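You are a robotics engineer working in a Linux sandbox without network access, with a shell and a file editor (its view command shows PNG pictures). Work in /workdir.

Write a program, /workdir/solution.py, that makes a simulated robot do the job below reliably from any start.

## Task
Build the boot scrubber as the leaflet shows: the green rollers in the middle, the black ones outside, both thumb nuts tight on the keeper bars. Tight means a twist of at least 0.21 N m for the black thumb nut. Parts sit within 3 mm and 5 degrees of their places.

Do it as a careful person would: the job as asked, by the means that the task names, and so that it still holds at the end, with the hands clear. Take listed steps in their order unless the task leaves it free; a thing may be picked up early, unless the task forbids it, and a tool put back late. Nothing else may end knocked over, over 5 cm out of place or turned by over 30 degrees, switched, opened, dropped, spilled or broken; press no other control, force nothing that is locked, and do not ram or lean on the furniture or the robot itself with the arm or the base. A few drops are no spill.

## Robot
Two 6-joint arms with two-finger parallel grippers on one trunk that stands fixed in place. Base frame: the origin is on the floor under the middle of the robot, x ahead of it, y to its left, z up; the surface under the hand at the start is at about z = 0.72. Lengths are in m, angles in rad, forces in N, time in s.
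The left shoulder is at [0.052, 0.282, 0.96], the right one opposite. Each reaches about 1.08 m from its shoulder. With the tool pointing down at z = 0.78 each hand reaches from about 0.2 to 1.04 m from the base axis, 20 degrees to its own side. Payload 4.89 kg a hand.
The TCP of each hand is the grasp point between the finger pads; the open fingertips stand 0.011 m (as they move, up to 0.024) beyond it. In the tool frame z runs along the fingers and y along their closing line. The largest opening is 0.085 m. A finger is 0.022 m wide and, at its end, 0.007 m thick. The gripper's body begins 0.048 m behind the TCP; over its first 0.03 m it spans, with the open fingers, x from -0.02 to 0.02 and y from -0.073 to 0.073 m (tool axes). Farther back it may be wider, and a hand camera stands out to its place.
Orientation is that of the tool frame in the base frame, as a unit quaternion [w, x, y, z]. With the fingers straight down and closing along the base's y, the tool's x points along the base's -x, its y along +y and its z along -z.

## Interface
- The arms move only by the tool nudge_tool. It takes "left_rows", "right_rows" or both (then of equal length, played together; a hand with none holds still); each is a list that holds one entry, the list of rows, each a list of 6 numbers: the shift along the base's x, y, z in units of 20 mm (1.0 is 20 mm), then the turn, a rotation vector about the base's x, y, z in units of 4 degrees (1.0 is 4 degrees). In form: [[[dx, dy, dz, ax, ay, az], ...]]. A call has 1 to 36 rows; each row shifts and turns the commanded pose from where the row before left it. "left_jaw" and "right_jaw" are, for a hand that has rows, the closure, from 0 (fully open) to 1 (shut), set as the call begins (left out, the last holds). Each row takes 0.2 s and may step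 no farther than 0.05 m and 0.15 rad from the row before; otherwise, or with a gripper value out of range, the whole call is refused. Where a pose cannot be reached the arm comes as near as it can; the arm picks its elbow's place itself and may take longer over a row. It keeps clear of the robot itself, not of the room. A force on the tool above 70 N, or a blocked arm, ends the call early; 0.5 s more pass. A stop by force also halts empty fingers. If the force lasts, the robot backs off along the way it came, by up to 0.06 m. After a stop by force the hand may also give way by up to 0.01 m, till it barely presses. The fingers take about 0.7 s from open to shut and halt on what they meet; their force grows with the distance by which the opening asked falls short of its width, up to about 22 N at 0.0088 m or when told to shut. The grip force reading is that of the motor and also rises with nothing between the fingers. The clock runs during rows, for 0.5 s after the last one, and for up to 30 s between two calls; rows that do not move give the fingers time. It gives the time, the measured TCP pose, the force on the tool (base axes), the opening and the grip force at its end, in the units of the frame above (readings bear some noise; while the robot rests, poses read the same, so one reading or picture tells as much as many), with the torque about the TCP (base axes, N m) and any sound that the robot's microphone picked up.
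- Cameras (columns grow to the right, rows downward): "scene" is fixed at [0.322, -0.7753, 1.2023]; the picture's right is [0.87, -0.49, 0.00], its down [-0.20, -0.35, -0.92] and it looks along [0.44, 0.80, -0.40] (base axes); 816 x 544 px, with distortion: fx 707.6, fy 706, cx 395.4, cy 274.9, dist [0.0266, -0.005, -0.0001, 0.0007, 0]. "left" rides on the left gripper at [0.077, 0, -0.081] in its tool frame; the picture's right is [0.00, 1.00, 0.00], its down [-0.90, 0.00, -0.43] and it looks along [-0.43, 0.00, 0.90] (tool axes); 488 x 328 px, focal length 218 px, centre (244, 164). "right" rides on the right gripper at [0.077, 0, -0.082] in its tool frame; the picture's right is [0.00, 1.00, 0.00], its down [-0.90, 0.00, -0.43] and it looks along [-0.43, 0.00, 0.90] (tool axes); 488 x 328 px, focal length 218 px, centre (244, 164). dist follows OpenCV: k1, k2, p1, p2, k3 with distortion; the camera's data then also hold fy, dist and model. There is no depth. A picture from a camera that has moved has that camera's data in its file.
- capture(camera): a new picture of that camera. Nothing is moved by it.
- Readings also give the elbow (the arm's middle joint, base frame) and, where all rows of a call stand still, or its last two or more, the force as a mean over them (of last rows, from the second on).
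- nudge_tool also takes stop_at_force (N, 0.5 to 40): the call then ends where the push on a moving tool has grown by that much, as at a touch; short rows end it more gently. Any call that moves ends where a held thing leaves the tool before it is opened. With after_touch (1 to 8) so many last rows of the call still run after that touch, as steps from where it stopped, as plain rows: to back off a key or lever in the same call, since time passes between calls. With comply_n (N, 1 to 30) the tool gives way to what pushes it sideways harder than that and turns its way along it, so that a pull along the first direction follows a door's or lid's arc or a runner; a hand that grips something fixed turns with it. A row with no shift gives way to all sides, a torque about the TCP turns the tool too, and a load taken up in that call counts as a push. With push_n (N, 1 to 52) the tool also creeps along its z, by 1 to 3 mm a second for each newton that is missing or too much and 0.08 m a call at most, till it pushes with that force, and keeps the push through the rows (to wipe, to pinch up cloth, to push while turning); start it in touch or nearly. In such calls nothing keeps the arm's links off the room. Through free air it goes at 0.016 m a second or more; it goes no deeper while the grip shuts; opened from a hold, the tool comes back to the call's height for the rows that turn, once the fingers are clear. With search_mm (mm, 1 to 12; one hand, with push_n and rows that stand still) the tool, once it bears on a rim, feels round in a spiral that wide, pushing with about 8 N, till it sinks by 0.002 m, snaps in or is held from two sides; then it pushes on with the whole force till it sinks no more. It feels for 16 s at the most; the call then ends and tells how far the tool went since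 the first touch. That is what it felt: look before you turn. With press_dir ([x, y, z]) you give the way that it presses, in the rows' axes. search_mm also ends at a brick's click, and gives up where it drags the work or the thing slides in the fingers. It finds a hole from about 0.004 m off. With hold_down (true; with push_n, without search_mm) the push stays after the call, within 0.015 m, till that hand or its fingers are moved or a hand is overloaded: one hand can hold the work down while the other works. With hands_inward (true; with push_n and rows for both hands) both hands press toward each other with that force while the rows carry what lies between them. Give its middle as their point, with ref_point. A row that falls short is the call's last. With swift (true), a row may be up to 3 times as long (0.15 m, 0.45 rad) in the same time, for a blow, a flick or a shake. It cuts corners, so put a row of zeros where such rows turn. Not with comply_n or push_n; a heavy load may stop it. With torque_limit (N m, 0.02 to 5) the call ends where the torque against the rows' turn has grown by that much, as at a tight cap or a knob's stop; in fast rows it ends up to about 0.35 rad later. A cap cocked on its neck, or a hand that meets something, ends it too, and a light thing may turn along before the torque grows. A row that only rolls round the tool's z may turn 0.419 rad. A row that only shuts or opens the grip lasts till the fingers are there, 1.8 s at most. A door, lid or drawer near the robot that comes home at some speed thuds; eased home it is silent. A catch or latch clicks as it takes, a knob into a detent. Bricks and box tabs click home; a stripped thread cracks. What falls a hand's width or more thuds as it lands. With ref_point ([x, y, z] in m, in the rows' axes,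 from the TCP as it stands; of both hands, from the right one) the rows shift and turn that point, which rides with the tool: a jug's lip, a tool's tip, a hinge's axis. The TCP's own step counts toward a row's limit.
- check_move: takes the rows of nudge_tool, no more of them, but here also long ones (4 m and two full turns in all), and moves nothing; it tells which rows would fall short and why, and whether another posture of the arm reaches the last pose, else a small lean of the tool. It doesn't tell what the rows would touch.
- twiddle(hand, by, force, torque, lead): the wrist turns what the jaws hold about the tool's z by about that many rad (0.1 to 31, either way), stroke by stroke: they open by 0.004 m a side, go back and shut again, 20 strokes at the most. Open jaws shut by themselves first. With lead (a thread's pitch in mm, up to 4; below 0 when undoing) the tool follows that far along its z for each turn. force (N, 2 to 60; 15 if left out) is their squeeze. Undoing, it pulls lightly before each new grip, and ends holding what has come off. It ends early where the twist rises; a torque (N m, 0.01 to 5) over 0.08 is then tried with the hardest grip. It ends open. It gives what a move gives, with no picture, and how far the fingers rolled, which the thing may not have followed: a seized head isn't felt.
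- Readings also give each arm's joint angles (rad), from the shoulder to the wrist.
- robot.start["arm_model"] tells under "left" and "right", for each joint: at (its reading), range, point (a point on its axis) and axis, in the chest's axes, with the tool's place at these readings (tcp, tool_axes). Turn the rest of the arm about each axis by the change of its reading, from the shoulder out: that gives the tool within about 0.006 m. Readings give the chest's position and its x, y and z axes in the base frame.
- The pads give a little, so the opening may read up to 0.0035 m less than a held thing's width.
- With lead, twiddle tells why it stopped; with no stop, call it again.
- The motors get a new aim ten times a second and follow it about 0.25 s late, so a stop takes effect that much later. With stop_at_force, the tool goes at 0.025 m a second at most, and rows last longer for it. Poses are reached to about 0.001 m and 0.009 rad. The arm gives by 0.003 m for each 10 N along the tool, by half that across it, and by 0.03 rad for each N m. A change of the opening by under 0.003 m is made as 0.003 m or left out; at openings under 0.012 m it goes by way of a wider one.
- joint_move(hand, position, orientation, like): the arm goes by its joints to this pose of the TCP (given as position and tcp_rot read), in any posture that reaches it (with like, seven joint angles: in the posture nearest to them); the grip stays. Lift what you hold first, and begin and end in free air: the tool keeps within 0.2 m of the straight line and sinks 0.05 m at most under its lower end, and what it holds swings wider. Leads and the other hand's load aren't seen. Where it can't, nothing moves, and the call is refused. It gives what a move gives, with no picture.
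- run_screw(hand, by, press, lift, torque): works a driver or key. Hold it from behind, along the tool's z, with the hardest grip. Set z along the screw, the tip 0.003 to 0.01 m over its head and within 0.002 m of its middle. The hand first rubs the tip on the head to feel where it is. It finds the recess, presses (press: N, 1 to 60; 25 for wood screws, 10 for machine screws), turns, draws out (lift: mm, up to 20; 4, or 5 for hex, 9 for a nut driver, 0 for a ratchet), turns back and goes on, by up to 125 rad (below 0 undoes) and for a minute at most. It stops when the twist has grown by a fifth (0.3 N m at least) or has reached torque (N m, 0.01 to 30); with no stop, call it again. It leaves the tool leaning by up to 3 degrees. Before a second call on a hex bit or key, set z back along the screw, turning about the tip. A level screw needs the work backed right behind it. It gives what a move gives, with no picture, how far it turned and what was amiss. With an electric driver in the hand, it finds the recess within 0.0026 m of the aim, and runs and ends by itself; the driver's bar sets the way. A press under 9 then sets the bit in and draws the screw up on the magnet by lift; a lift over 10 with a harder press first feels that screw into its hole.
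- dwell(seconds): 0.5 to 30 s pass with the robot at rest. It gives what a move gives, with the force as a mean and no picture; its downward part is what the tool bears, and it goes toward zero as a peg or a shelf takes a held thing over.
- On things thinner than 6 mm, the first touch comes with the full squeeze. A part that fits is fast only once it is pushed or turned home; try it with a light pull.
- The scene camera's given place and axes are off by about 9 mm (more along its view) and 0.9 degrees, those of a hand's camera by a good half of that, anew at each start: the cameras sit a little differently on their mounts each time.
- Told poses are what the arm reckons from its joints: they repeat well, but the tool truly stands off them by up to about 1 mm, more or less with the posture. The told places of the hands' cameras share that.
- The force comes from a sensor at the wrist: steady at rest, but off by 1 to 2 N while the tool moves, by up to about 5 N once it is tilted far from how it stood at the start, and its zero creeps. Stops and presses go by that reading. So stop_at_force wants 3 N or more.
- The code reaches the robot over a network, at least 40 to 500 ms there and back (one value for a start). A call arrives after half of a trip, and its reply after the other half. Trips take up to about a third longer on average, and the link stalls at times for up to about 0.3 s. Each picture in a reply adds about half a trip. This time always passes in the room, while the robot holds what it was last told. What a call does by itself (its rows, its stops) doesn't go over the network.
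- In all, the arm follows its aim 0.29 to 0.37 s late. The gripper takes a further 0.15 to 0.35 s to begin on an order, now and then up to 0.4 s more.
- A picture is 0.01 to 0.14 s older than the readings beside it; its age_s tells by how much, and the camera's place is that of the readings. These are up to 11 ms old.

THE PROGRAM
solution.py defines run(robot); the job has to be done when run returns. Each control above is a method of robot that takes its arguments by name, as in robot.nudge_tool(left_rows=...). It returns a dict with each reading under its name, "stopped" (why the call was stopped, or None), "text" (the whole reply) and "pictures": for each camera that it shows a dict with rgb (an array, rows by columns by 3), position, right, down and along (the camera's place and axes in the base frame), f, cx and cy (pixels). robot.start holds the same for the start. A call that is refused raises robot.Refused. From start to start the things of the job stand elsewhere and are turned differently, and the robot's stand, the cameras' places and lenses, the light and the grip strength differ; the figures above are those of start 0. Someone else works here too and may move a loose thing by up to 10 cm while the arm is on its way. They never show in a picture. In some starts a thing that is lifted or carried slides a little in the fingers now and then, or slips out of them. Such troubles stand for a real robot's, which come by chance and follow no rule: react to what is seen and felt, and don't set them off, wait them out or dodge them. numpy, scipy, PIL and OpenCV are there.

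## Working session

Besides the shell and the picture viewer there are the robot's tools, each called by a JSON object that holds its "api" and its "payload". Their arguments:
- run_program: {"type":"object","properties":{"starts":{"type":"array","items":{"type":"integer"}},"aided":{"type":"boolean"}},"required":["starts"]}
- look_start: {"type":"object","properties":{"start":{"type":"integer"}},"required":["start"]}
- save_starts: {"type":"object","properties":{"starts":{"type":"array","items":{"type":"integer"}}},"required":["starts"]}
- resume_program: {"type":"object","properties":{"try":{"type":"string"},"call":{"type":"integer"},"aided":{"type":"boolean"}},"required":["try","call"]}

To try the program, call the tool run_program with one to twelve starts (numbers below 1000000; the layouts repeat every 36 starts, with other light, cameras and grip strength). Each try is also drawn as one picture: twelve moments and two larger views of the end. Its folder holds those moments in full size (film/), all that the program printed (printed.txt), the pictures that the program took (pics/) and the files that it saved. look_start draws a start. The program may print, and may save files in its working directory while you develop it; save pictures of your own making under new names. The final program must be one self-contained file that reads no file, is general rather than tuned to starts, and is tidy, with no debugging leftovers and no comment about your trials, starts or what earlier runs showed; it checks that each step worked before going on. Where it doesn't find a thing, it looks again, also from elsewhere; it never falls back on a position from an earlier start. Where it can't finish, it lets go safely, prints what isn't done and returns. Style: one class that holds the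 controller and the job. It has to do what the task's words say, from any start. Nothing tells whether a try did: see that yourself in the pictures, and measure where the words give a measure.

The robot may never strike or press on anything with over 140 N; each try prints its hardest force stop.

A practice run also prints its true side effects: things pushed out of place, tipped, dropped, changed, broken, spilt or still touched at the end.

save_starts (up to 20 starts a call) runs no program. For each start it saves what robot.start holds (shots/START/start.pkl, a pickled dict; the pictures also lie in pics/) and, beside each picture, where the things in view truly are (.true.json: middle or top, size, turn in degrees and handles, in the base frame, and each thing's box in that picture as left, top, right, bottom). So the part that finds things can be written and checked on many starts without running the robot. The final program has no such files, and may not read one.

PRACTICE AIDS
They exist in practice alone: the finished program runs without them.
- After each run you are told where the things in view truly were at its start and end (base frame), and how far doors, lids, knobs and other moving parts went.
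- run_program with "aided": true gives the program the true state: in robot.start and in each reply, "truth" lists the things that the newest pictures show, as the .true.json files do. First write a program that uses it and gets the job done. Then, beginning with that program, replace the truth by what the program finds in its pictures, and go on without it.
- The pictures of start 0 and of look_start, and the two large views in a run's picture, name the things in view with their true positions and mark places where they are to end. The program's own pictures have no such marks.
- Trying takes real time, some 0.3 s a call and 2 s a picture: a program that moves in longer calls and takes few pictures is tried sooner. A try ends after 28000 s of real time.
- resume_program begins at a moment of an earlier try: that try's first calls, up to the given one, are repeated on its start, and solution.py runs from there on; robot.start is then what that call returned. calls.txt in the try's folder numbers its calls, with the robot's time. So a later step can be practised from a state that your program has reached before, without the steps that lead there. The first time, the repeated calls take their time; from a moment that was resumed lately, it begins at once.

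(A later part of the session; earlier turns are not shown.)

```bash
cd /workdir && cat src/d_job.py | sed -n 420,850p
```

```text
                                      [yaw], [15])
        self.find_bystanders(views)
        self.loose = self.spot_parts(views)
        self.debug("survey", views=views)

    def inspect(self, part):
        """Looks closely at a listed part and its neighbours. Returns it as measured, or None
        if it is not there."""
        for _ in range(3):
            kind, aim = part.kind, part.pose[:3, 3]
            views = self.look_closely(kind, part.pose)
            near = [p for p in self.spot_parts(views) if norm(p.pose[:3, 3] - aim) < 0.13]
            self.loose = near + [p for p in self.loose if norm(p.pose[:3, 3] - aim) > 0.12]
            alike = [p for p in near if p.kind == kind]
            if not alike:
                return None
            part = max(alike, key=lambda p: p.score - 4 * norm(p.pose[:3, 3] - aim))
            if norm((part.pose[:3, 3] - aim)[:2]) < 30 * MM:
                break
        level = shift(*part.pose[:3, 3]) @ turn(z=math.atan2(part.pose[1, 0], part.pose[0, 0]))
        spread = (4, 4, 5, 15, 15, 0) if kind == "thumb nut" else (6, 4, 5, 15, 4, 3)
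        starts = level @ attitudes(kind)
        pose, fit = best_fit(views, KINDS[kind].marks, starts, spread)
        for axis, s in itertools.product(np.eye(3), SIDES):
            if fit.match < 0.7:
                pose, fit = max((pose, fit), best_fit(
                    views, KINDS[kind].marks, shift(*axis * s * 5 * MM) @ starts, spread),
                    key=lambda result: result[1].match)
        part.pose = tidied(kind, pose, self.kit[:3, 0])
        share = colour_share(views, KINDS[kind], part.pose)
        self.debug("inspect", kind, fit=fit, share=share, pose=part.pose, views=views, level=level)
        if fit.match > 0.4 and share > 0.5:
            part.score = 2.0
            return part
        self.loose = [p for p in self.loose if p is not part]
        return None

    def search(self, kind):
        """Looks for a kind of part from many places, until it shows."""
        ahead = self.kit[:3, 0]
        yaws = math.atan2(ahead[1], ahead[0]) + np.arange(-90, 91, 45) * DEG
        for y, x in itertools.product((0, -0.2, 0.2, -0.42, 0.42), (0.12, -0.08)):
            views = self.look_at(moved(self.kit, (x, y, 0)), [0 * ahead], 0.3, yaws, [14])
            for part in self.spot_parts(views, 0.4):
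                if part.kind == kind:
                    part = self.inspect(part)
                    if part:
                        return part
        return None

    def find(self, kind):
        """A loose part of this kind, measured closely."""
        for fresh in (False, True):
            if fresh:
                self.survey()
            for _ in range(5):
                listed = [part for part in self.loose if part.kind == kind]
                if listed:
                    hand = self.tool()[:3, 3]
                    part = self.inspect(max(
                        listed, key=lambda p: min(p.score, 1.5) - 0.3 * norm(p.pose[:3, 3] - hand)))
                    if part:
                        return part
        part = self.search(kind)
        if part is None:
            raise Trouble(f"no loose {kind} is to be seen")
        return part

    # ---- taking and putting

    def best_put(self, hand, grip, goals, obstacles, limit=math.inf):
        """The cheapest way to let go of a part at one of the goals (cost, pose, note)."""
        return self.cheapest(hand, [
            Option(cost + extra_cost, pose @ grip.pose, grip.width + extra, (pose, note))
            for cost, pose, note in goals for extra, extra_cost in ((9 * MM, 0), (5 * MM, 1))],
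            obstacles, limit=limit)

    def plan(self, part, choices, goals):
        """The hand, the grip, and the tool's poses to take a part and to put it at a goal."""
        obstacles = self.obstacles(but=part)
        best = SimpleNamespace(cost=math.inf)
        turned = [part.pose @ spin for spin in spins(part.kind)]
        for grip in sorted(choices, key=lambda grip: grip.cost):
            for hand in self.kits:
                cost = grip.cost + 0.5 * (hand != self.hand)
                take = self.cheapest(hand, [
                    Option(extra_cost, pose @ grip.pose, grip.width + extra) for pose in turned
                    for extra, extra_cost in ((16 * MM, 0), (10 * MM, 0.7), (5 * MM, 3))],
                    obstacles, limit=best.cost - cost)
                if take.tool is not None:
                    put = self.best_put(hand, grip, goals, obstacles, best.cost - cost - take.cost)
                    if put.tool is not None:
                        best = SimpleNamespace(cost=cost + take.cost + put.cost, hand=hand,
                                               grip=grip, take=take, put=put)
        return best

    def seats(self, part):
        """The open places for a part, as goals. Far slots go first, while there is room."""
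        goals = []
        for name, (kind, place) in PLACES.items():
            if kind == part.kind and name not in self.fitted:
                pose = self.kit @ shift(z=THREAD_LENGTH * (kind == "thumb nut")) @ place
                cost = 3 * norm(pose[:2, 3] - part.pose[:2, 3])
                if name.startswith("near") and name.replace("near", "far") not in self.fitted:
                    cost += 6
                goals += [(cost + 20 * abs(spin[1, 2]), pose @ spin, name) for spin in spins(kind)]
        return goals

    def free_spots(self, kind, origin, but=None):
        """The resting spots that have room for a part, as goals."""
        _, others = self.obstacles(but)
        points = np.vstack([skin(body, 10 * MM) for body in KINDS[kind].solids[:1]])
        goals = []
        for cost, spot in resting_spots(kind):
            pose = self.kit @ spot
            room = clearance(others, moved(pose, points))
            if room > 8 * MM:
                rolls = spins(kind) if "roller" in kind else [turn()]
                cost += 3 * norm(pose[:2, 3] - origin[:2]) + max(0, 3 - room / (12 * MM))
                goals += [(cost, pose @ roll, None) for roll in rolls]
        return goals

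    def take(self, part, plan):
        """Takes a part, after a last look that it still lies where it was measured."""
        kind, tool = KINDS[part.kind], plan.take.tool
        self.use(plan.hand)
        self.travel(tool @ shift(z=-0.055), plan.take.opening)
        view = self.look()
        pose, fit = fit_pose([view], kind.marks, part.pose, (1.5, 1.5, 0.5, 0.5, 0.3, 0.5))
        share = colour_share([view], kind, pose)
        self.debug("pre", part.kind, fit=fit, share=share, pose=pose, views=[view], plan=plan)
        if fit.match < 0.4 or share < 0.5 or norm(fit.change[:3]) > 4 * MM:
            raise Trouble(f"the {part.kind} no longer lies where it was")
        tool = pose @ inv(part.pose) @ tool
        self.go(tool @ shift(z=-0.04))
        self.move(tool, step=4 * MM, stop_at_force=6)
        if norm(self.tool()[:3, 3] - tool[:3, 3]) > 3.5 * MM:
            raise Trouble(f"the fingers met something on their way to the {part.kind}")
        self.set_opening(0)
        narrowest = plan.grip.width - plan.grip.slack
        if not narrowest - 3.5 * MM < self.opening() < plan.grip.width + 3.5 * MM:
            self.let_go(max(plan.take.opening, self.opening() + 8 * MM))
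            raise Trouble(f"the fingers did not close on the {part.kind}")
        self.held = SimpleNamespace(kind=part.kind, width=narrowest, pose=inv(plan.grip.pose))
        self.loose = [other for other in self.loose if other is not part]
        if self.move(shift(z=0.045) @ self.tool(), step=5 * MM, stop_at_force=15):
            self.move(tool, step=2 * MM, stop_at_force=20)
            self.let_go(plan.take.opening)
            raise Trouble(f"the {part.kind} is caught on something")

    def measure_held(self, view, trust):
        """Corrects the held part's pose in the tool's axes. The fingers leave it only the
        freedom to slide and turn between them; it is taken to have slid far only if that
        matches the picture better by `trust`."""
        kind = KINDS[self.held.kind]
        if self.opening() > kind.width + 1.8 * MM:
            raise Trouble(f"the {self.held.kind} lies askew in the fingers")
        free = (4, 0.4, 0.4, 0.2, 0.2, 0.2) if kind.solids[0] is BRUSH else (4, 0.4, 2, 0.2, 2, 0.2)
        start = view.tool @ self.held.pose
        pose, fit = fit_pose([view], kind.marks, start, free)
        pivot = shift(*(inv(self.held.pose)[:3, 3]))
        slid, other = best_fit([view], kind.marks,
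                               start @ pivot @ slides(self.held.kind) @ inv(pivot), free)
        self.debug("held", self.held.kind, fit=fit, pose=pose, views=[view], start=start,
                   other=other.match, slid=inv(start) @ slid)
        if (other.match > fit.match + trust
                or colour_share([view], kind, pose, kind.stretches) < 0.5):
            pose, fit = slid, other
        if fit.match < 0.35 or colour_share([view], kind, pose, kind.stretches) < 0.5:
            raise Trouble(f"the {self.held.kind} is not seen as it should lie in the fingers")
        self.held.pose = inv(view.tool) @ pose

    def grip_held(self):
        return Grip(0, inv(self.held.pose), max(self.held.width, self.opening()))

    def let_go(self, opening):
        self.held = None
        self.set_opening(opening)
        self.withdraw(0.055)

    def lay_down(self, put):
        """Lays the held part on the board."""
        pose, _ = put.note
        kind = self.held.kind
        self.travel(shift(z=0.035) @ put.tool)
        self.move(shift(z=-0.006) @ put.tool, step=3 * MM, stop_at_force=4)
        self.let_go(put.opening)
        self.loose.append(SimpleNamespace(kind=kind, pose=pose, score=2.0))

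    def seat(self, put):
        """Lowers the held part into its place, lets go of it and returns the place's name."""
        goal, name = put.note
        kind, place = self.held.kind, inv(self.kit) @ goal
        entry, hover, beside = {"keeper bar": (0.03, 0.036, 0.03),
                                "thumb nut": (0.012, 0.02, -0.04)}.get(kind, (0.016, 0.04, 0.05))
        for attempt in range(4):
            tool = self.kit @ place @ inv(self.held.pose)
            aside = tool[:3, 0] * (1, 1, 0) * beside
            outboard = self.kit[:3, 1] * np.sign(place[1, 3])
            if "roller" not in kind and outboard @ tool[:3, 0] < 0.5:
                aside += 0.04 * outboard
            self.travel(shift(*(aside + hover * UP)) @ tool)
            view = self.look()
            self.measure_held(view, 0.15 if attempt < 2 else 0.02)
            load = cover(view, view.tool @ self.held.pose, KINDS[kind].solids, 4)
            self.follow_kit([masked(view, load)], self.frame_marks() if kind != "thumb nut"
                            else [STUD_MARKS[int(place[1, 3] > 0)]])
            tool = self.kit @ place @ inv(self.held.pose)
            if norm((tool - put.tool)[:3, 3]) > 3 * MM:
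                put = self.best_put(self.hand, self.grip_held(), [(0, self.kit @ place, name)],
                                    self.obstacles())
                if put.tool is None:
                    raise Trouble(f"the {kind} has slid too far in the fingers")
            self.go(shift(z=hover) @ tool, step=0.015)
            self.go_exactly(shift(z=entry) @ tool)
            self.debug("entry", name)
            if self.insert(tool, feel=attempt > 0):
                self.debug("seated", name)
                self.let_go(put.opening)
                return name
            self.go(shift(z=hover) @ self.tool(), step=0.01)
        raise Trouble(f"the {name} does not go into its place")

    def insert(self, tool, feel):
        """Lowers the tool to this pose, and tells whether it got there. If the part stops short,
        it may feel for the way in. A roller hangs less surely in the fingers than the rest."""
        def height():
            return self.tool()[2, 3] - tool[2, 3]

        self.move(shift(z=-3 * MM) @ tool, step=1.5 * MM, stop_at_force=5)
        self.debug("insert", self.held.kind, height=height())
        if feel and height() > 2.2 * MM:
            self.play([np.zeros(6)] * 2, push_n=8, search_mm=4, press_dir=[0, 0, -1])
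            self.debug("search", self.held.kind, height=height())
            return height() < (4 if "roller" in self.held.kind else 2.2) * MM
        return height() < 2.2 * MM

    # ---- checking and tightening

    def sits_well(self, name, views):
        """Whether the views show the part in its place, or a nut on its way down to it."""
        kind, place = PLACES[name]
        is_nut = kind == "thumb nut"
        for other in self.fitted:
            if PLACES[other][1][2, 3] > place[2, 3]:
                views = [masked(view, cover(view, self.kit @ PLACES[other][1],
                                            KINDS[PLACES[other][0]].solids, 3)) for view in views]
        for rise in (1, 0.5, 0) if is_nut and name not in self.twists else (0,):
            start = self.kit @ shift(z=rise * THREAD_LENGTH) @ place
            pose, fit = fit_pose(views, KINDS[kind].marks, start, (2, 2, 2, 2, 2, 2))
            share = colour_share(views, KINDS[kind], pose, KINDS[kind].stretches)
            angle = angle_between(pose[:3, 2 * is_nut], start[:3, 2 * is_nut])
            self.debug("sits", name, fit=fit, share=share, pose=pose, views=views, angle=angle)
            if (fit.match > 0.4 and share > 0.45 and norm(fit.change[:3]) < 2.8 * MM
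                    and angle < (5 if is_nut else 1.6) * DEG):
                return True
        return False

    def look_at_frame(self):
        ahead = math.atan2(self.kit[1, 0], self.kit[0, 0])
        slants = [turn(z=ahead + azimuth * DEG)[:3, 0] * 18 * DEG for azimuth in (0, 110, -110)]
        return self.look_at(moved(self.kit, (0, 0, 0.035)), slants, 0.25,
                            ahead + np.array([-90, 0, 90]) * DEG, [14, 22])

    def review(self):
        """Looks at the frame and strikes off the fitted parts that don't sit in their places."""
        views = self.look_at_frame()
        if not self.follow_kit(views, self.frame_marks()):
            self.kits = {}
            raise Trouble("the frame is not seen where it was")
        for name, (kind, place) in PLACES.items():
            if (name in self.fitted and not self.sits_well(name, views)
                    and not self.sits_well(name, self.look_closely(kind, self.kit @ place))):
                self.fitted.remove(name)
                self.twists.pop(name, None)
                raise Trouble(f"the {name} does not sit right")

    def tighten(self, name):
        """Runs a nut down its stud until it is felt to be tight."""
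        def upright(hand):
            nut = self.kits[hand] @ PLACES[name][1] @ seating_grips("thumb nut")[0].pose
            return min((nut @ turn(z=yaw * DEG) for yaw in range(0, 360, 30)),
                       key=lambda tool: self.reach_cost(hand, tool))

        self.use(min(self.kits, key=lambda h: self.reach_cost(h, upright(h)) + (h != self.hand)))
        tool = upright(self.hand)
        self.travel(shift(z=0.03) @ tool, 0.042)
        if self.move(shift(z=THREAD_LENGTH - 1 * MM) @ tool, step=4 * MM, stop_at_force=6):
            raise Trouble(f"the fingers met something on their way to the {name}")
        for _ in range(5):
            self.state = self.robot.twiddle(hand=self.hand, by=20, force=15, lead=1.0, torque=0.24)
            self.debug("twiddle", name, height=self.tool()[2, 3] - tool[2, 3])
            if self.state["stopped"] or self.state["fingers rolled"] < 12:
                twist = next((t for t in TRIAL_TWISTS if self.bears(t, tool)), None)
                if twist:
                    self.twists[name] = twist
                    self.withdraw(0.055)
                    return
        raise Trouble(f"the {name} does not get tight")

    def bears(self, twist, tool):
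        """Whether the nut at this pose of the tool stands up to a twist, turned slowly on."""
        self.go(shift(z=1 * MM) @ tool, opening=0.042)
        self.set_opening(0)
        if abs(self.opening() - KINDS["thumb nut"].width) > 4 * MM:
            self.let_go(0.042)
            raise Trouble("the fingers do not find the thumb nut on its stud")
        stopped = self.play([[0, 0, 0, 0, 0, -0.5]] * 25, torque_limit=twist)
        self.debug("bears", twist, height=self.tool()[2, 3] - tool[2, 3])
        self.set_opening(0.042)
        return "torque grew" in (stopped or "")

    # ---- the steps

    def fit_one(self, kind):
        """Brings one part of this kind to a place, or else to where it lies handier."""
        part = self.find(kind)
        for name in PLACES:
            if (PLACES[name][0] == kind and name not in self.fitted
                    and norm((self.kit @ PLACES[name][1] - part.pose)[:3, 3]) < 9 * MM
                    and self.sits_well(name, self.look_closely(kind, part.pose))):
                self.loose = [other for other in self.loose if other is not part]
                self.fitted.add(name)
                return
        tilt = angle_between(part.pose[:3, 2], UP)
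        if tilt < {"thumb nut": 9, "keeper bar": 35}.get(kind, 90) * DEG:
            plan = self.plan(part, seating_grips(kind), self.seats(part))
            if plan.cost < math.inf:
                self.take(part, plan)
                self.fitted.add(self.seat(plan.put))
                self.review()
                return
        plan = self.plan(part, shifting_grips(kind), self.free_spots(kind, part.pose[:3, 3], part))
        if plan.cost == math.inf:
            raise Trouble(f"no grip reaches the {kind}")
        self.take(part, plan)
        self.lay_down(plan.put)
        print(f"A {kind} was laid handier.")

    def free_hand(self):
        """Lays down what the working hand holds, and lifts the hand clear."""
        if self.held:
            spots = [(cost + rise / MM, shift(z=rise) @ pose, note) for rise in (0, 12 * MM)
                     for cost, pose, note in self.free_spots(self.held.kind, self.tool()[:3, 3])]
            put = self.best_put(self.hand, self.grip_held(), spots, self.obstacles())
            try:
                if put.tool is not None:
                    self.lay_down(put)
            except Trouble as trouble:
                print(f"While laying a part down, {trouble}.")
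        if self.held:
            self.move(shift(z=-0.3) @ self.tool(), step=5 * MM, stop_at_force=4)
            self.let_go(self.opening() + 8 * MM)
        elif self.tool()[2, 3] < BENCH_Z + 0.11:
            self.withdraw(0.05)

    def left_to_do(self):
        """The nuts that wait to be tightened, and the places that wait for their parts."""
        slack = [name for name in PLACES if PLACES[name][0] == "thumb nut"
                 and name in self.fitted and name not in self.twists]
        return slack, [name for name in PLACES if name not in self.fitted]

    def set_up(self):
        """Finds the kit, calibrates each hand that can work at it, and lists the parts."""
        self.find_kit()
        for hand in HANDS:
            try:
                self.calibrate(hand)
            except Trouble as trouble:
                print(f"Going on without the {hand} hand: {trouble}.")
        if not self.kits:
            raise Trouble("neither hand has measured the frame")
        self.survey()

    def build(self):
        """Does the next step until none is left. After any trouble, it takes stock afresh."""
        troubled = False
        for _ in range(MOST_STEPS):
            try:
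                if troubled:
                    self.free_hand()
                if not self.kits:
                    self.set_up()
                if troubled:
                    self.review()
                    self.survey()
                troubled = False
                slack, vacant = self.left_to_do()
                if slack:
                    self.tighten(slack[0])
                    self.review()
                elif vacant:
                    self.fit_one(PLACES[vacant[0]][0])
                else:
                    return
            except (Trouble, self.robot.Refused) as trouble:
                print(f"Trying again: {trouble}.")
                troubled = True

    def stand_clear(self):
        """Lets go of anything that is still held, and parks the working hand."""
        for _ in range(3):
            try:
                self.free_hand()
                if self.kit is not None:
                    self.travel(PARKED[self.hand], FULL_OPENING)
                return
            except (Trouble, self.robot.Refused) as trouble:
                print(f"While standing clear, {trouble}.")

    def run(self):
        self.build()
        self.stand_clear()
        slack, vacant = self.left_to_do()
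        for name in vacant:
            print(f"Not done: the {name} is not in its place.")
        for name in slack:
            print(f"Not done: the {name} is not tight.")
        if not slack and not vacant:
            print(f"Built; both thumb nuts bore {min(self.twists.values())} N m.")

    def debug(self, *args, **kwargs):
        pass


def run(robot):
    ScrubberBuilder(robot).run()
```

```bash
cd /workdir && cat src/a_geometry.py
```

```text
"""Builds the boot scrubber: green rollers, black rollers, keeper bars, thumb nuts.

Poses are 4 x 4 matrices in the robot's base frame and lengths are in metres, except
that the bounds of solids are written in millimetres. The kit's axes have their origin
on the board under the middle of the scrubber's frame, with x away from the robot.
"""
import functools
import itertools
import math
from collections import namedtuple
from types import SimpleNamespace

import cv2
import numpy as np
from numpy.linalg import inv, norm
from scipy.spatial.transform import Rotation

MM = 0.001
DEG = math.pi / 180
HANDS = ("right", "left")
OTHER = {"right": "left", "left": "right"}
UP = np.array([0.0, 0.0, 1.0])
DOWN = np.diag([-1.0, 1.0, -1.0, 1.0])      # the tool pointing down, closing along y

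Solid = namedtuple("Solid", "centre half axis")
Mark = namedtuple("Mark", "feature pieces facing squareness", defaults=[None, 0.35])
Fit = namedtuple("Fit", "change match points")


class Trouble(Exception):
    """A step did not work out."""


# ---------------------------------------------------------------------------- geometry

def shift(x=0.0, y=0.0, z=0.0):
    pose = np.eye(4)
    pose[:3, 3] = x, y, z
    return pose


def turn(x=0.0, y=0.0, z=0.0):
    """The rotation by the rotation vector (x, y, z)."""
    pose = np.eye(4)
    pose[:3, :3] = cv2.Rodrigues(np.array([x, y, z], float))[0]
    return pose


def nudge(change):
    return shift(*change[:3]) @ turn(*change[3:6])


def moved(pose, points):
    return np.asarray(points) @ pose[:3, :3].T + pose[:3, 3]


def angle_between(a, b):
    return math.atan2(norm(np.cross(a, b)), np.dot(a, b))


def swing(a, b):
    """The rotation vector of the shortest turn from direction a to direction b."""
    axis = np.cross(a, b)
    return axis / max(norm(axis), 1e-9) * angle_between(a, b)


def solid(x, y, z, axis=None):
    """The box between these bounds (mm), or the cylinder along `axis` that fills it."""
    bounds = np.sort([x, y, z], axis=1) * MM
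    return Solid(bounds.mean(axis=1), (bounds[:, 1] - bounds[:, 0]) / 2, axis)


def vertices(body, sides=24):
    if body.axis is None:
        return body.centre + body.half * np.array(list(itertools.product((-1, 1), repeat=3)))
    angles = np.arange(sides) * 2 * math.pi / sides
    ring = np.c_[np.cos(angles), np.sin(angles)] / math.cos(math.pi / sides)
    ends = (-1, 1) if body.half[body.axis] else (0,)
    return body.centre + body.half * np.vstack([np.insert(ring, body.axis, e, 1) for e in ends])


def skin(body, step):
    """Points about `step` apart on the surface of a solid."""
    lines = [np.linspace(-1, 1, math.ceil(2 * half / step) + 1) for half in body.half]
    grid = np.array(list(itertools.product(*lines)))
    grid = grid[np.abs(grid).max(axis=1) == 1]
    if body.axis is not None:
        across = [i for i in range(3) if i != body.axis]
        square = grid[:, across]
        scale = np.abs(square).max(axis=1) / np.maximum(norm(square, axis=1), 1e-9)
        grid[:, across] = square * scale[:, None]
    return body.centre + body.half * grid


def distance(body, points):
    """Signed distances of points, given in the solid's axes, from its surface."""
    local = np.abs(points - body.centre)
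    if body.axis is None:
        over = local - body.half
    else:
        a, b, c = body.axis, (body.axis + 1) % 3, (body.axis + 2) % 3
        over = np.c_[local[:, a] - body.half[a], np.hypot(local[:, b], local[:, c]) - body.half[b]]
    return norm(np.maximum(over, 0), axis=1) + np.minimum(over.max(axis=1), 0)


def clearance(obstacles, points, radii=0.0):
    """The least distance of points (or balls) from obstacles, given as (pose, solids)."""
    least = 0.05
    middle = points.mean(axis=0)
    extent = norm(points - middle, axis=1).max() + np.max(radii)
    for pose, solids in obstacles:
        local = (points - pose[:3, 3]) @ pose[:3, :3]
        centre = (middle - pose[:3, 3]) @ pose[:3, :3]
        for body in solids:
            if (np.abs(centre - body.centre) - body.half).max() < extent + least:
                least = min(least, (distance(body, local) - radii).min())
    return least


# ------------------------------------------------------------------- the kit and bench

SIDES = (-1, 1)
BENCH_Z = 0.72
BOARD_THICKNESS = 12 * MM
BOARD = solid((-155, 135), (-375, 375), (-12, 0))
BENCH = solid((-212, 400), (-640, 640), (-50, -12))
BARE_BENCH = solid((140, 180), (-330, 330), (-12, -12))      # between board and leaflet
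WALLS = [solid((-600, 600), (615, 700), (-50, 900)), solid((420, 500), (-800, 700), (-50, 900))]
FRAME = ([solid((-110, 110), (-110, 110), (0, 4))]
         + [solid((-110, 110), (s * 90, s * 110), (0, 36)) for s in SIDES]
         + [solid((-3, 3), (s * 97, s * 103), (36, 62), 2) for s in SIDES]
         + [solid((r * 53, r * 59), (s * 97, s * 103), (36, 48), 2) for r in SIDES for s in SIDES])
CLEATS = ([solid((s * 110, s * 117), (-22, 22), (0, 6)) for s in SIDES]
          + [solid((-22, 22), (s * 110, s * 117), (0, 6)) for s in SIDES])
CRADLES = [solid((r * 92, r * 108), (s * 148, s * 246), (0, 26)) for r in SIDES for s in SIDES]
LEAFLET = solid((0, 60), (-210, 210), (0, 297))         # from its foot, up along the sheet
LEAFLET_PRINT = solid((0, 1), (-220, 220), (18, 310))
LEAFLET_LEAN = 26 * DEG

BRUSH = solid((-69, 69), (-18.5, 18.5), (-18.5, 18.5), 0)
COLLARS = [solid((s * 86, s * 89), (-6.5, 6.5), (-6.5, 6.5), 0) for s in SIDES]
JOURNALS = [solid((s * 89, s * 110), (-3.5, 3.5), (-3.5, 3.5), 0) for s in SIDES]
BAR = solid((-110, 110), (-10, 10), (-6, 6))
NUT_HEAD = solid((-14, 14), (-14, 14), (-5.5, 5.5), 2)
NUT_BOSS = solid((-7, 7), (-7, 7), (-10.5, -5.5), 2)
CHAMFERED_HEAD = np.vstack([vertices(solid((-r, r), (-r, r), (-z, z), 2))
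                            for r, z in ((13.9, 4.3), (12.9, 5.4))])


def holes(xs, z, radius):
    return [vertices(solid((x - radius, x + radius), (-radius, radius), (z, z), 2), 12) for x in xs]


def edges(*ends):
    """Straight edges (x0, y0, x1, y1, z in mm) whose face lies to their right from above."""
    return [np.array([(x0, y0, z), (x1, y1, z)]) * MM for x0, y0, x1, y1, z in ends]


def wall_marks(s):
    """The outer edges of the top of the frame's wall on side s, without its slots."""
    teeth = ((-106, -93), (-75, -37), (-19, 19), (37, 75), (93, 106))
    return [Mark("steel", edges(*[(s * a, s * 110, s * b, s * 110, 36) for a, b in teeth],
                                (s * 108.3, s * 108, s * 108.3, s * 92, 36),
                                (s * -108.3, s * 92, s * -108.3, s * 108, 36)))]


def bar_marks(s):
    """The bar's wide face on side s, with its holes, and its narrow face on that side."""
    corners = vertices(BAR)
    return [Mark("yellow", [corners[corners[:, 2] * s > 0]], s * UP, 0.3),
            Mark("hole", holes((-56, 0, 56), 6 * s, 3.5), s * UP, 0.55),
            Mark("yellow", [corners[corners[:, 1] * s > 0]], np.array([0, s, 0]), 0.4)]


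def fitted_bar_marks(side):
    """The top of the bar on this side of the frame: its pins in their holes, its stud, and
    its long edges, each only where no side face shows under it."""
    stud = np.vstack(holes([0], 48, 3.5) + holes([0], 61.5, 3))
    marks = [Mark("hole", holes((-56, 56), 48, 3.5) + [stud])]
    marks += [Mark("yellow", edges((s * -108, s * 10, s * 108, s * 10, 48)), (0, -s, 0), 0)
              for s in SIDES]
    return [mark._replace(pieces=[piece + (0, side * 0.1, 0) for piece in mark.pieces])
            for mark in marks]


FLOOR_MARKS = [Mark("steel", edges(*[(s * 109.7, s * a, s * 109.7, s * b, 4)
                                     for s in SIDES for a, b in ((80, 27), (-27, -80))]))]
STUD_MARKS = [Mark("hole", [vertices(solid((-3, 3), (s * 97, s * 103), (48, 61.7), 2), 12)])
              for s in SIDES]


def blob(*layers):
    """Patches that stand for a part from above, from (length, width, weight), in mm."""
    return [(-x / 2 * MM, x / 2 * MM, -y / 2 * MM, y / 2 * MM, weight) for x, y, weight in layers]


ROLLER = dict(
    solids=[BRUSH] + COLLARS + JOURNALS, width=37 * MM, height=17 * MM, stretches=4,
    blob=blob((156, 52, -0.5), (140, 36, 1)),
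    marks=[Mark("brush", [vertices(BRUSH) * (1, 0.97, 0.97)]),
           Mark("steel", [vertices(body, 12) for body in COLLARS + JOURNALS])])
KINDS = {
    "green roller": SimpleNamespace(colour="green", **ROLLER),
    "black roller": SimpleNamespace(colour="black", **ROLLER),
    "keeper bar": SimpleNamespace(
        colour="yellow", solids=[BAR], width=20 * MM, height=5 * MM, stretches=5,
        blob=blob((236, 36, -0.5), (220, 20, 1)), marks=bar_marks(1) + bar_marks(-1)),
    "thumb nut": SimpleNamespace(
        colour="black", solids=[NUT_HEAD, NUT_BOSS], width=28 * MM, height=5 * MM, stretches=1,
        blob=blob((50, 50, -0.38), (34, 34, 0), (25, 17, 0.76)),
        marks=[Mark("dark", [CHAMFERED_HEAD, vertices(NUT_BOSS)]),
               Mark("bore", holes([0], 5.0, 3.0), UP), Mark("bore", holes([0], -10.0, 3.0), -UP)]),
}

# The places of the parts in the kit's axes, in the order of the leaflet's steps.
PLACES = {
    "far green roller": ("green roller", shift(0.028, 0, 0.031) @ turn(z=90 * DEG)),
    "near green roller": ("green roller", shift(-0.028, 0, 0.031) @ turn(z=90 * DEG)),
    "far black roller": ("black roller", shift(0.084, 0, 0.031) @ turn(z=90 * DEG)),
    "near black roller": ("black roller", shift(-0.084, 0, 0.031) @ turn(z=90 * DEG)),
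    "right keeper bar": ("keeper bar", shift(0, -0.1, 0.042)),
    "left keeper bar": ("keeper bar", shift(0, 0.1, 0.042)),
    "right thumb nut": ("thumb nut", shift(0, -0.1, 0.0585)),
    "left thumb nut": ("thumb nut", shift(0, 0.1, 0.0585)),
}


# --------------------------------------------------------------------------- the robot

FULL_OPENING = 0.0852


def fingertip(opening):
    """How far the fingertips stand beyond the TCP; their linkage swings on an arc."""
    return math.sqrt(0.0575 ** 2 - (opening / 2 - 0.0057) ** 2) - 0.033


def finger_solids(opening):
    half, tip = opening / 2 / MM, fingertip(opening) / MM
    return [body for s in SIDES for body in (
        solid((-11, 11), (s * half, s * (half + 6.5)), (tip - 38, tip)),
        solid((-7.5, 7.5), (s * (half + 6), s * (half + 13)), (tip - 45, tip - 7)),
        solid((-14, 14), (s * half, s * (half + 31)), (tip - 58, tip - 42)))]


KNUCKLES = solid((-20, 20), (-70, 70), (-80, -50))
HAND_BODY = [KNUCKLES, solid((-40, 40), (-40, 40), (-190, -66), 2),
             solid((40, 104), (-18, 18), (-118, -72)), solid((-60, -35), (-20, 20), (-145, -95))]
LINK_RADII = np.array([0.05, 0.055, 0.065, 0.055, 0.05, 0.07])


@functools.lru_cache(maxsize=None)
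def hand_skin(opening_mm):
    fingers = finger_solids(min(opening_mm * MM, FULL_OPENING))
    return np.vstack([skin(body, 8 * MM) for body in fingers]
                     + [skin(body, 16 * MM) for body in HAND_BODY])


def arm_geometry(model, chest):
    point, axis = np.array(model["point"]), np.array(model["axis"])
    return SimpleNamespace(
        shoulder=point[0] + chest, offset=(point[5] - point[0]) @ axis[1],
        upper=norm(np.cross(point[3] - point[1], axis[1])),
        fore=norm(np.cross(point[4] - point[3], axis[1])),
        link=norm(np.cross(point[6] - point[5], axis[6])),
        hand=norm(np.cross(model["tcp"] - point[5], axis[5])))


def posture(arm, tool):
    """How the arm stands with its tool at this pose: the reach it has to spare, its heading,
    the roll of its wrist, and points on its links from the wrist to the elbow."""
    wrist = tool[:3, 3] - arm.hand * tool[:3, 2]
    x, y, _ = wrist - arm.shoulder
    heading = math.atan2(y, x) - math.asin(arm.offset / max(math.hypot(x, y), 0.2))
    side = np.array([-math.sin(heading), math.cos(heading), 0.0])
    link = np.cross(tool[:3, 2], side)
    link /= max(norm(link), 1e-9)
    joint = wrist - arm.link * link
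    end = joint - arm.offset * side
    span = norm(end - arm.shoulder)
    along = (end - arm.shoulder) / span
    ahead = (arm.upper ** 2 - arm.fore ** 2 + span ** 2) / (2 * span)
    rise = math.sqrt(max(arm.upper ** 2 - ahead ** 2, 0))
    elbow = arm.shoulder + ahead * along + rise * np.cross(along, side)
    return SimpleNamespace(
        spare=arm.upper + arm.fore - span, heading=heading,
        roll=math.atan2(-tool[:3, 1] @ link, -tool[:3, 0] @ link),
        links=np.array([wrist, joint, end, 0.8 * end + 0.2 * elbow, (end + elbow) / 2, elbow]))


def way(arm, start, goal, step, turn_step):
    """Poses from start to goal on a straight line, the wrist rolling within its range."""
    ends = []
    for pose in (start, goal):
        lean = swing(UP, -pose[:3, 2])
        level = turn(*-lean) @ pose @ DOWN
        yaw = math.atan2(level[1, 0], level[0, 0])
        stand = posture(arm, pose)
        yaw += 2 * math.pi * round((stand.heading + stand.roll - yaw) / (2 * math.pi))
        ends.append(np.r_[pose[:3, 3], lean, yaw])
    change = ends[1] - ends[0]
    count = max(1, math.ceil(norm(change[:3]) / step),
                math.ceil((norm(change[3:6]) + abs(change[6])) / turn_step))
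    return [nudge(v) @ turn(z=v[6]) @ DOWN for v in np.linspace(*ends, count + 1)]
```

```bash
cd /workdir && cat src/b_vision.py src/c_grips.py
```

```text
# ------------------------------------------------------------------------------ vision

CELL = 2 * MM                       # of the maps that show the bench from above
LEAST_CONTRAST = dict(steel=0.035, yellow=0.05, hole=0.06, dark=0.07, bore=0.07, brush=0.06)


def project(view, points):
    """The pixels of points that are given in the camera's axes."""
    return points[..., :2] / np.maximum(points[..., 2:], 0.005) * view.focal + view.centre


def sample(image, pixels):
    pixels = np.clip(pixels, -9, 9999).astype(np.float32)
    return cv2.remap(image, pixels[..., 0], pixels[..., 1], cv2.INTER_LINEAR)


def cover(view, pose, solids, margin=0):
    """The mask of the pixels that these solids cover, widened by `margin` pixels."""
    mask = np.zeros(view.rgb.shape[:2], np.uint8)
    for body in solids:
        points = moved(inv(view.camera) @ pose, skin(body, max(body.half.max() / 2, 0.004)))
        points = points[points[:, 2] > 0.01]
        if len(points) > 2:
            hull = cv2.convexHull(np.round(project(view, points)).astype(np.int32))
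            cv2.fillConvexPoly(mask, hull, 1)
    return cv2.dilate(mask, np.ones((2 * margin + 1,) * 2, np.uint8)) > 0


def masked(view, mask):
    """The same view with these pixels left out."""
    return SimpleNamespace(**{**vars(view), "free": view.free * ~mask})


def is_wood(rgb):
    red, green, blue = np.moveaxis(np.log(rgb), -1, 0)
    return (red - blue > 0.24) & (red - blue < 0.6) & (red > green) & (green > 4.2)


def colour_maps(rgb, wood):
    """Images of the features whose edges are fitted, and masks of the colours that are
    looked for. Both are relative to the board's wood, which cancels light and cast."""
    red, green, blue = np.moveaxis(rgb / wood.astype(np.float32), -1, 0)
    reddish, bluish = np.log(red / green), np.log(blue / green)
    disc = cv2.getStructuringElement(cv2.MORPH_ELLIPSE, (7, 7))
    yellow = 1 + np.maximum(red + green - 2 * blue, 0)
    brush = cv2.GaussianBlur(cv2.morphologyEx(-red, cv2.MORPH_CLOSE, disc), (0, 0), 1)
    features = dict(steel=blue, yellow=yellow, hole=-yellow, dark=-red, bore=-red, brush=brush)
    is_green = (reddish < -0.4) & (bluish < 0.2)
    is_blue = (reddish < -0.3) & (bluish > 0.4)
    is_yellow = (bluish < -0.6) & (reddish > -0.2)
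    masks = {"green": is_green, "blue": is_blue, "yellow": is_yellow,
             "black": np.clip((0.8 - green) / 0.42, 0, 1) * (bluish > -0.15) * ~is_green * ~is_blue}
    return features, {name: mask.astype(np.float32) for name, mask in masks.items()}


def outline(view, pieces, to_camera):
    """Points about 3 pixels apart on the joint outline of convex pieces, with their pixels,
    the outline's inward normals there, and the share of it that each stands for."""
    rings = []
    for piece in pieces:
        pixels = project(view, moved(to_camera, piece))
        if len(piece) == 2:
            first, second = np.array([0]), np.array([1])
        else:
            first = cv2.convexHull(pixels.astype(np.float32), returnPoints=False).ravel()
            second = np.roll(first, -1)
        along = pixels[second] - pixels[first]
        length = np.maximum(norm(along, axis=1), 1e-6)
        normal = np.c_[-along[:, 1], along[:, 0]] / length[:, None]
        count = np.clip(np.round(length / 3), 1, 80).astype(int)
        edge = np.repeat(np.arange(len(count)), count)
        part = (np.arange(len(edge)) - (np.cumsum(count) - count)[edge] + 0.5) / count[edge]
        points = piece[first[edge]] + part[:, None] * (piece[second] - piece[first])[edge]
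        rings.append((points, normal[edge], np.minimum(length / count / 3, 1)[edge],
                      normal, (normal * pixels[first]).sum(axis=1)))
    points, normals, shares = (np.concatenate([ring[i] for ring in rings]) for i in range(3))
    pixels = project(view, moved(to_camera, points))
    outer = np.ones(len(points), bool)
    for *_, normal, level in rings:
        if len(normal) > 2:
            outer &= ((pixels - 0.2 * normals) @ normal.T - level).min(axis=1) < 0
    return points[outer], pixels[outer], normals[outer], shares[outer]


def find_edges(view, marks, to_camera, reach):
    """Looks for the picture's edges within `reach` pixels of the marks' outlines. Returns the
    visible outline points, their normals, the levels along these at which the edges lie,
    their weights and whether an edge was there."""
    steps = np.arange(-reach - 1.5, reach + 1.6, 0.5)
    found = [(np.zeros((0, 3)), np.zeros((0, 2)), np.zeros(0), np.zeros(0), np.zeros(0, bool))]
    showing = {}
    for mark in marks:
        sight = inv(to_camera)[:3, 3] - np.vstack(mark.pieces).mean(axis=0)
        if mark.facing is None or mark.facing @ sight >= mark.squareness * norm(sight):
            showing.setdefault(mark.feature, []).extend(mark.pieces)
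    for feature, pieces in showing.items():
        points, pixels, normals, shares = outline(view, pieces, to_camera)
        lines = pixels[:, None] + steps[:, None] * normals[:, None]
        profile, free = sample(view.features[feature], lines), sample(view.free, lines) > 0.99
        rise = profile[:, 4:] - profile[:, :-4]
        contrast = (rise / np.abs(profile[:, 4:] + profile[:, :-4] + 1e-6))[:, 1:-1]
        before, peak, after = rise[:, :-2], rise[:, 1:-1], rise[:, 2:]
        is_edge = ((peak >= before) & (peak > after) & free[:, 5:-1] & free[:, 1:-5]
                   & (contrast > LEAST_CONTRAST[feature]))
        merit = is_edge * contrast * np.exp(-0.7 * (steps[3:-3] / reach) ** 2)
        best = (np.arange(len(points)), merit.argmax(axis=1))
        there = is_edge[best]
        fine = (after - before)[best] / np.maximum((2 * peak - before - after)[best], 1e-6) / 2
        levels = (pixels * normals).sum(axis=1) + there * (steps[3:-3][best[1]] + fine / 2)
        weights = np.sqrt(shares) * (0.35 if feature == "brush" else 1.0)
        seen = free[:, len(steps) // 2 - 4:len(steps) // 2 + 5].all(axis=1)
        found.append([item[seen] for item in (points, normals, levels, weights, there)])
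    return [np.concatenate(items) for items in zip(*found)]


def fit_edges(sights, spread, reaches, guess=0.0):
    """Finds the change that lays models on their edges in pictures. A sight is a view, its
    marks, and a function from the change to the model's pose in the camera's axes;
    `spread` tells how large each element of the change is expected to be."""
    spread = np.asarray(spread, float)
    state = guess / np.maximum(spread, 1e-9)
    for reach in reaches:
        rows = [np.zeros((0, len(state) + 3))]
        for view, marks, place in sights:
            points, normals, levels, weights, there = find_edges(
                view, marks, place(state * spread), reach)
            misses = np.array([
                ((project(view, moved(place((state + probe) * spread), points)) * normals).sum(1)
                 - levels) * weights for probe in np.r_[[0 * state], 0.01 * np.eye(len(state))]])
            rows.append(np.c_[misses[0], (misses[1:] - misses[0]).T / 0.01, weights ** 2, there])
        rows = np.vstack(rows)
        miss, slope, share, there = rows[:, 0], rows[:, 1:-2], rows[:, -2], rows[:, -1]
        step = np.zeros(len(state))
        for scale in np.linspace(reach / 2, max(reach / 5, 0.5), 5):
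            trust = there / (1 + ((miss + slope @ step) / scale) ** 2) / scale ** 2 / 4
            step = -np.linalg.solve(slope.T * trust @ slope + np.eye(len(state)),
                                    slope.T @ (trust * miss) + state)
        state = state + step
    close = there * np.exp(-((miss + slope @ step) / 1.0) ** 2 / 2)
    return Fit(state * spread, close @ share / max(share.sum(), 1e-6), share.sum())


def fit_pose(views, marks, pose, spread, reaches=(6, 4, 3, 2, 2)):
    """Refines a model's pose; `spread` is in mm and degrees, in the model's own axes."""
    sights = [(view, marks, lambda change, seen=inv(view.camera) @ pose: seen @ nudge(change))
              for view in views]
    fit = fit_edges(sights, np.multiply(spread, [MM] * 3 + [DEG] * 3), reaches)
    return pose @ nudge(fit.change), fit


def best_fit(views, marks, starts, spread):
    """Fits a model from several starting poses, and returns the result that matches best."""
    tries = sorted((fit_pose(views, marks, start, spread, (7, 5, 3)) for start in starts),
                   key=lambda result: -result[1].match)
    return max((fit_pose(views, marks, pose, spread, (3, 2, 2)) for pose, _ in tries[:5]),
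               key=lambda result: result[1].match)


def colour_share(views, kind, pose, stretches=1):
    """The share of the part's body, as far as it is in view, that has the part's colour; of
    several stretches along it, the least."""
    body, shares = kind.solids[0], []
    for middle in np.linspace(-1, 1, 2 * stretches + 1)[1::2]:
        stretch = body._replace(centre=body.centre + body.half * (middle, 0, 0),
                                half=body.half / (stretches, 1, 1))
        inside = [cover(view, pose, [stretch]) * view.free for view in views]
        hits = sum((mask * view.masks[kind.colour]).sum() for mask, view in zip(inside, views))
        area = sum(mask.sum() for mask in inside)
        if area > 150:
            shares.append(hits / area)
    return min(shares, default=0)


def plan_view(views, masks, origin, shape, cell=CELL):
    """A map from above of the plane of `origin`, whose rows and columns run along its x and y:
    1 where the masks show their colour, -1 where they don't, 0 where nothing is seen."""
    rows, columns = np.indices(shape)
    points = np.dstack([rows * cell, columns * cell, 0 * rows])
    total, weight = np.zeros(shape), np.full(shape, 1e-3)
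    for view, mask in zip(views, masks):
        seen = moved(inv(view.camera) @ origin, points)
        pixels = project(view, seen)
        steepness = (view.camera[2, 3] - origin[2, 3]) / norm(seen, axis=2)
        trust = sample(view.free, pixels) * steepness ** 4
        total += trust * (2 * sample(mask, pixels) - 1)
        weight += trust
    return (total / weight).astype(np.float32)


def stencil(patches, angle, cell=CELL):
    """A filter for maps, turned by `angle`: rectangles (x0, x1, y0, y1, weight), later ones
    replacing earlier ones, each with its weight spread over what is left of it."""
    size = math.ceil(max(math.hypot(max(-p[0], p[1]), max(-p[2], p[3])) for p in patches) / cell)
    rows, columns = (np.indices((2 * size + 1,) * 2) - size) * cell
    x = rows * math.cos(angle) + columns * math.sin(angle)
    y = columns * math.cos(angle) - rows * math.sin(angle)
    owner = np.zeros(x.shape, int)
    for number, (x0, x1, y0, y1, _) in enumerate(patches, 1):
        owner[(x >= x0) & (x <= x1) & (y >= y0) & (y <= y1)] = number
    weights = np.array([0] + [patch[4] for patch in patches])
    return (weights / np.maximum(np.bincount(owner.ravel()), 1))[owner].astype(np.float32)


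def matches(chart, origin, patches, angles, least, cell=CELL):
    """Yields the poses at which the patches match the map with a score of at least `least`,
    best first, each with its score."""
    scores = np.array([cv2.filter2D(chart, -1, stencil(patches, angle, cell),
                                    borderType=cv2.BORDER_CONSTANT) for angle in angles])
    best, which = scores.max(axis=0), scores.argmax(axis=0)
    rows, columns = np.indices(chart.shape)
    while best.max() >= least:
        row, column = np.unravel_index(best.argmax(), best.shape)
        angle = angles[which[row, column]]
        yield origin @ shift(row * cell, column * cell) @ turn(z=angle), float(best[row, column])
        x = ((rows - row) * math.cos(angle) + (columns - column) * math.sin(angle)) * cell
        y = ((columns - column) * math.cos(angle) - (rows - row) * math.sin(angle)) * cell
        best[(np.abs(x) <= patches[0][1]) & (np.abs(y) <= patches[0][3])] = 0


# ------------------------------------------------------------------------------- grips

# A grip's pose is the tool's in the part's axes. Its width may shrink by its slack, where the
# part turns to lie square between the pads.
Grip = namedtuple("Grip", "cost pose width slack", defaults=[0.0])
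Option = namedtuple("Option", "cost tool opening note", defaults=[None])
NO_OPTION = Option(math.inf, None, None)


def grips(width, offsets, pitches, depths, roll=0.0):
    """Grips across the part's y. The offset along its x (mm), the tool's pitch (degrees) and
    how far the fingertips pass its middle (mm) each come as {value: cost}."""
    return [Grip(a + b + c, turn(x=roll) @ shift(x=offset * MM) @ turn(y=pitch * DEG)
                 @ shift(z=fingertip(width) - depth * MM) @ DOWN, width)
            for offset, a in offsets.items() for pitch, b in pitches.items()
            for depth, c in depths.items()]


def skewed_bar_grips(roll, across, high, skews, offsets, pitches, depths):
    """Grips on two faces of a bar, `across` mm apart and `high` mm high, that the pads meet at
    one of the angles in `skews` (degrees: cost)."""
    found = []
    for skew, cost in skews.items():
        width = (across * math.cos(skew * DEG) + high * abs(math.sin(skew * DEG))) * MM
        found += [grip._replace(cost=grip.cost + cost, slack=width - across * MM)
                  for grip in grips(width, offsets, pitches, depths, (roll + skew) * DEG)]
    return found


def corner_grip(lean):
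    """A grip on a nut that lies on its head. The tool leans by so many degrees, and the low
    corners of the pads hold the head's rim."""
    width = 2 * NUT_HEAD.half[1]
    return Grip(0, turn(y=math.pi) @ shift(z=-3 * MM) @ turn(y=lean * DEG)
                @ shift(-math.copysign(11 * MM, lean), 0, fingertip(width)) @ DOWN, width)


def both_signs(costs):
    return {sign * value: cost for value, cost in costs.items() for sign in SIDES}


def seating_grips(kind):
    """The grips in which a part can go to its place. A roller is held toward the end on the
    camera's side, so that the camera sees that end's collar."""
    width = KINDS[kind].width
    if kind == "thumb nut":
        return grips(width, {0: 0}, both_signs({0: 0, 8: 1, 15: 3}), {6: 0, 3.5: 2})
    if kind == "keeper bar":
        return grips(width, both_signs({0: 0, 20: 2, 40: 5}), both_signs({0: 0, 10: 1, 20: 3}),
                     {3.5: 0, 1.5: 2.5})
    return grips(width, {-22: 0, -36: 0.8, -50: 3}, both_signs({0: 0, 10: 1, 20: 3}),
                 {11: 0, 7: 1, 4: 4})


def shifting_grips(kind):
    """The wider choice of grips in which a part can be laid down elsewhere."""
    width = KINDS[kind].width
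    if kind == "thumb nut":
        pitches = dict.fromkeys((0, 15, 25, 35, 45, 55, 70, 90, 110, 165, 180), 0)
        return (grips(width, {0: 0}, both_signs(pitches), {6: 0, 3.5: 1, 1: 4})
                + [corner_grip(s * lean) for s in SIDES for lean in (30, 37, 45, 53)])
    pitches = both_signs({0: 0, 12: 0.5, 24: 1})
    if kind == "keeper bar":
        offsets = both_signs({0: 0, 25: 0.5, 50: 3, 75: 8})
        on_side = [grip for s in SIDES for grip in skewed_bar_grips(
            s * 90, 12, 20, {0: 0, -s * 12: 3, -s * 24: 6}, offsets, {0: 0}, {1: 1, -2: 0, -4: 2})]
        return on_side + skewed_bar_grips(0, 20, 12, both_signs({0: 0, 12: 3, 24: 6}), offsets,
                                          pitches, {3.5: 0, 1: 2.5})
    on_journal = [grip for roll, cost in both_signs({0: 8, 30: 11}).items() for grip in grips(
        7 * MM, both_signs({106: cost}), both_signs({0: 0, 12: 2}), {6: 0}, roll * DEG)]
    return on_journal + grips(width, both_signs({0: 0, 25: 0.5, 50: 2}), pitches,
                              {11: 0, 7: 1, 3: 4})


def spins(kind):
    """Turns of a part in itself, which change nothing about it."""
    if kind == "thumb nut":
        return [turn(z=angle * DEG) for angle in range(0, 360, 15)]
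    rolls = (0, 180) if kind == "keeper bar" else range(-36, 37, 6)
    return [turn(z=flip) @ turn(x=roll * DEG) for flip in (0, math.pi) for roll in rolls]


def tidied(kind, pose, ahead):
    """The same pose of a part, with its axes chosen as level and upright as its shape allows.
    A bar with a face nearly on top is taken to rest on the opposite one."""
    x, y, z = pose[:3, :3].T
    upright = (UP - x[2] * x) / max(norm(UP - x[2] * x), 1e-9)
    if kind == "thumb nut":
        y = np.cross(z, ahead) if abs(z[2]) > 0.99 else np.cross(UP, z)
        x = np.cross(y / norm(y), z)
    elif kind != "keeper bar" or abs(z @ upright) > math.cos(15 * DEG):
        z = upright
    elif abs(y @ upright) > math.cos(15 * DEG):
        z = np.cross(x, upright)
    elif z[2] < 0:
        z = -z
    result = pose.copy()
    result[:3, :3] = np.c_[x, np.cross(z, x), z]
    return result


def attitudes(kind):
    """The ways in which a part may lie that its outline from above doesn't tell apart."""
    if kind == "thumb nut":
        return [turn(), turn(x=math.pi)] + [turn(z=azimuth * DEG) @ turn(y=tilt * DEG)
                                            for tilt in (28, 58, 90, 125)
                                            for azimuth in range(0, 360, 45)]
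    rolls = (0, 45, 90, 135) if kind == "keeper bar" else (0,)
    return [shift(z=rise * MM) @ turn(y=pitch * DEG) @ turn(x=roll * DEG)
            for rise in (0, -12, 12) for pitch in (0, -8, 8, -18, 18) for roll in rolls]


def slides(kind):
    """Ways in which a held part may have slid and turned between the fingers."""
    near = (0, -6, 6) if kind == "thumb nut" else (0, -7, 7, -14, 14, -21, 21)
    far = () if kind == "thumb nut" else range(28, 106, 7)
    return ([shift(x * MM, 0, z * MM) @ turn(y=pitch * DEG)
             for x in near for z in (0, -6) for pitch in (0, -6, 6, -14, 14)]
            + [shift(s * x * MM) for x in far for s in SIDES])


def resting_spots(kind):
    """Where on the board a part can be laid down, as (cost, pose in the kit's axes). It may be
    let go at a slant from which it falls flat. A nut on its head is first stood on edge, or if
    there is no room for that, only brought into the open."""
    if kind == "thumb nut":
        spots = [(x, s * y) for s in SIDES for x in (-0.09, -0.03, 0.03) for y in (0.2, 0.28, 0.33)]
        slants = ((0, 0, 10.5), (3, 12, 11.8), (3, -12, 11.8), (30, 90, 14), (30, -90, 14),
                  (70, 180, 5.5))
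        return [(cost, shift(x, y, z * MM) @ turn(z=yaw * DEG) @ turn(y=slant * DEG))
                for x, y in spots for cost, slant, z in slants for yaw in range(0, 360, 45)]
    if kind == "keeper bar":
        spots = [shift(-0.02, s * y) for s in SIDES for y in (0.275, 0.295, 0.32, 0.345)]
        spots += [shift(-0.137, y) @ turn(z=90 * DEG) for y in (-0.15, 0, 0.15)]
        slants = ((0, 0, 6), (5, 42, 11.5), (5, -42, 11.5))
        return [(cost, spot @ shift(z=z * MM) @ turn(z=flip) @ turn(x=slant * DEG))
                for spot in spots for cost, slant, z in slants for flip in (0, math.pi)]
    spots = [(cost, y, z) for y in (0.166, 0.228) for cost, z in ((0, 0.0215), (4, 0.035))]
    spots += [(3, y, 0.0185) for y in (0.285, 0.31, 0.335)]
    return [(cost, shift(0, s * y, z)) for s in SIDES for cost, y, z in spots]
```

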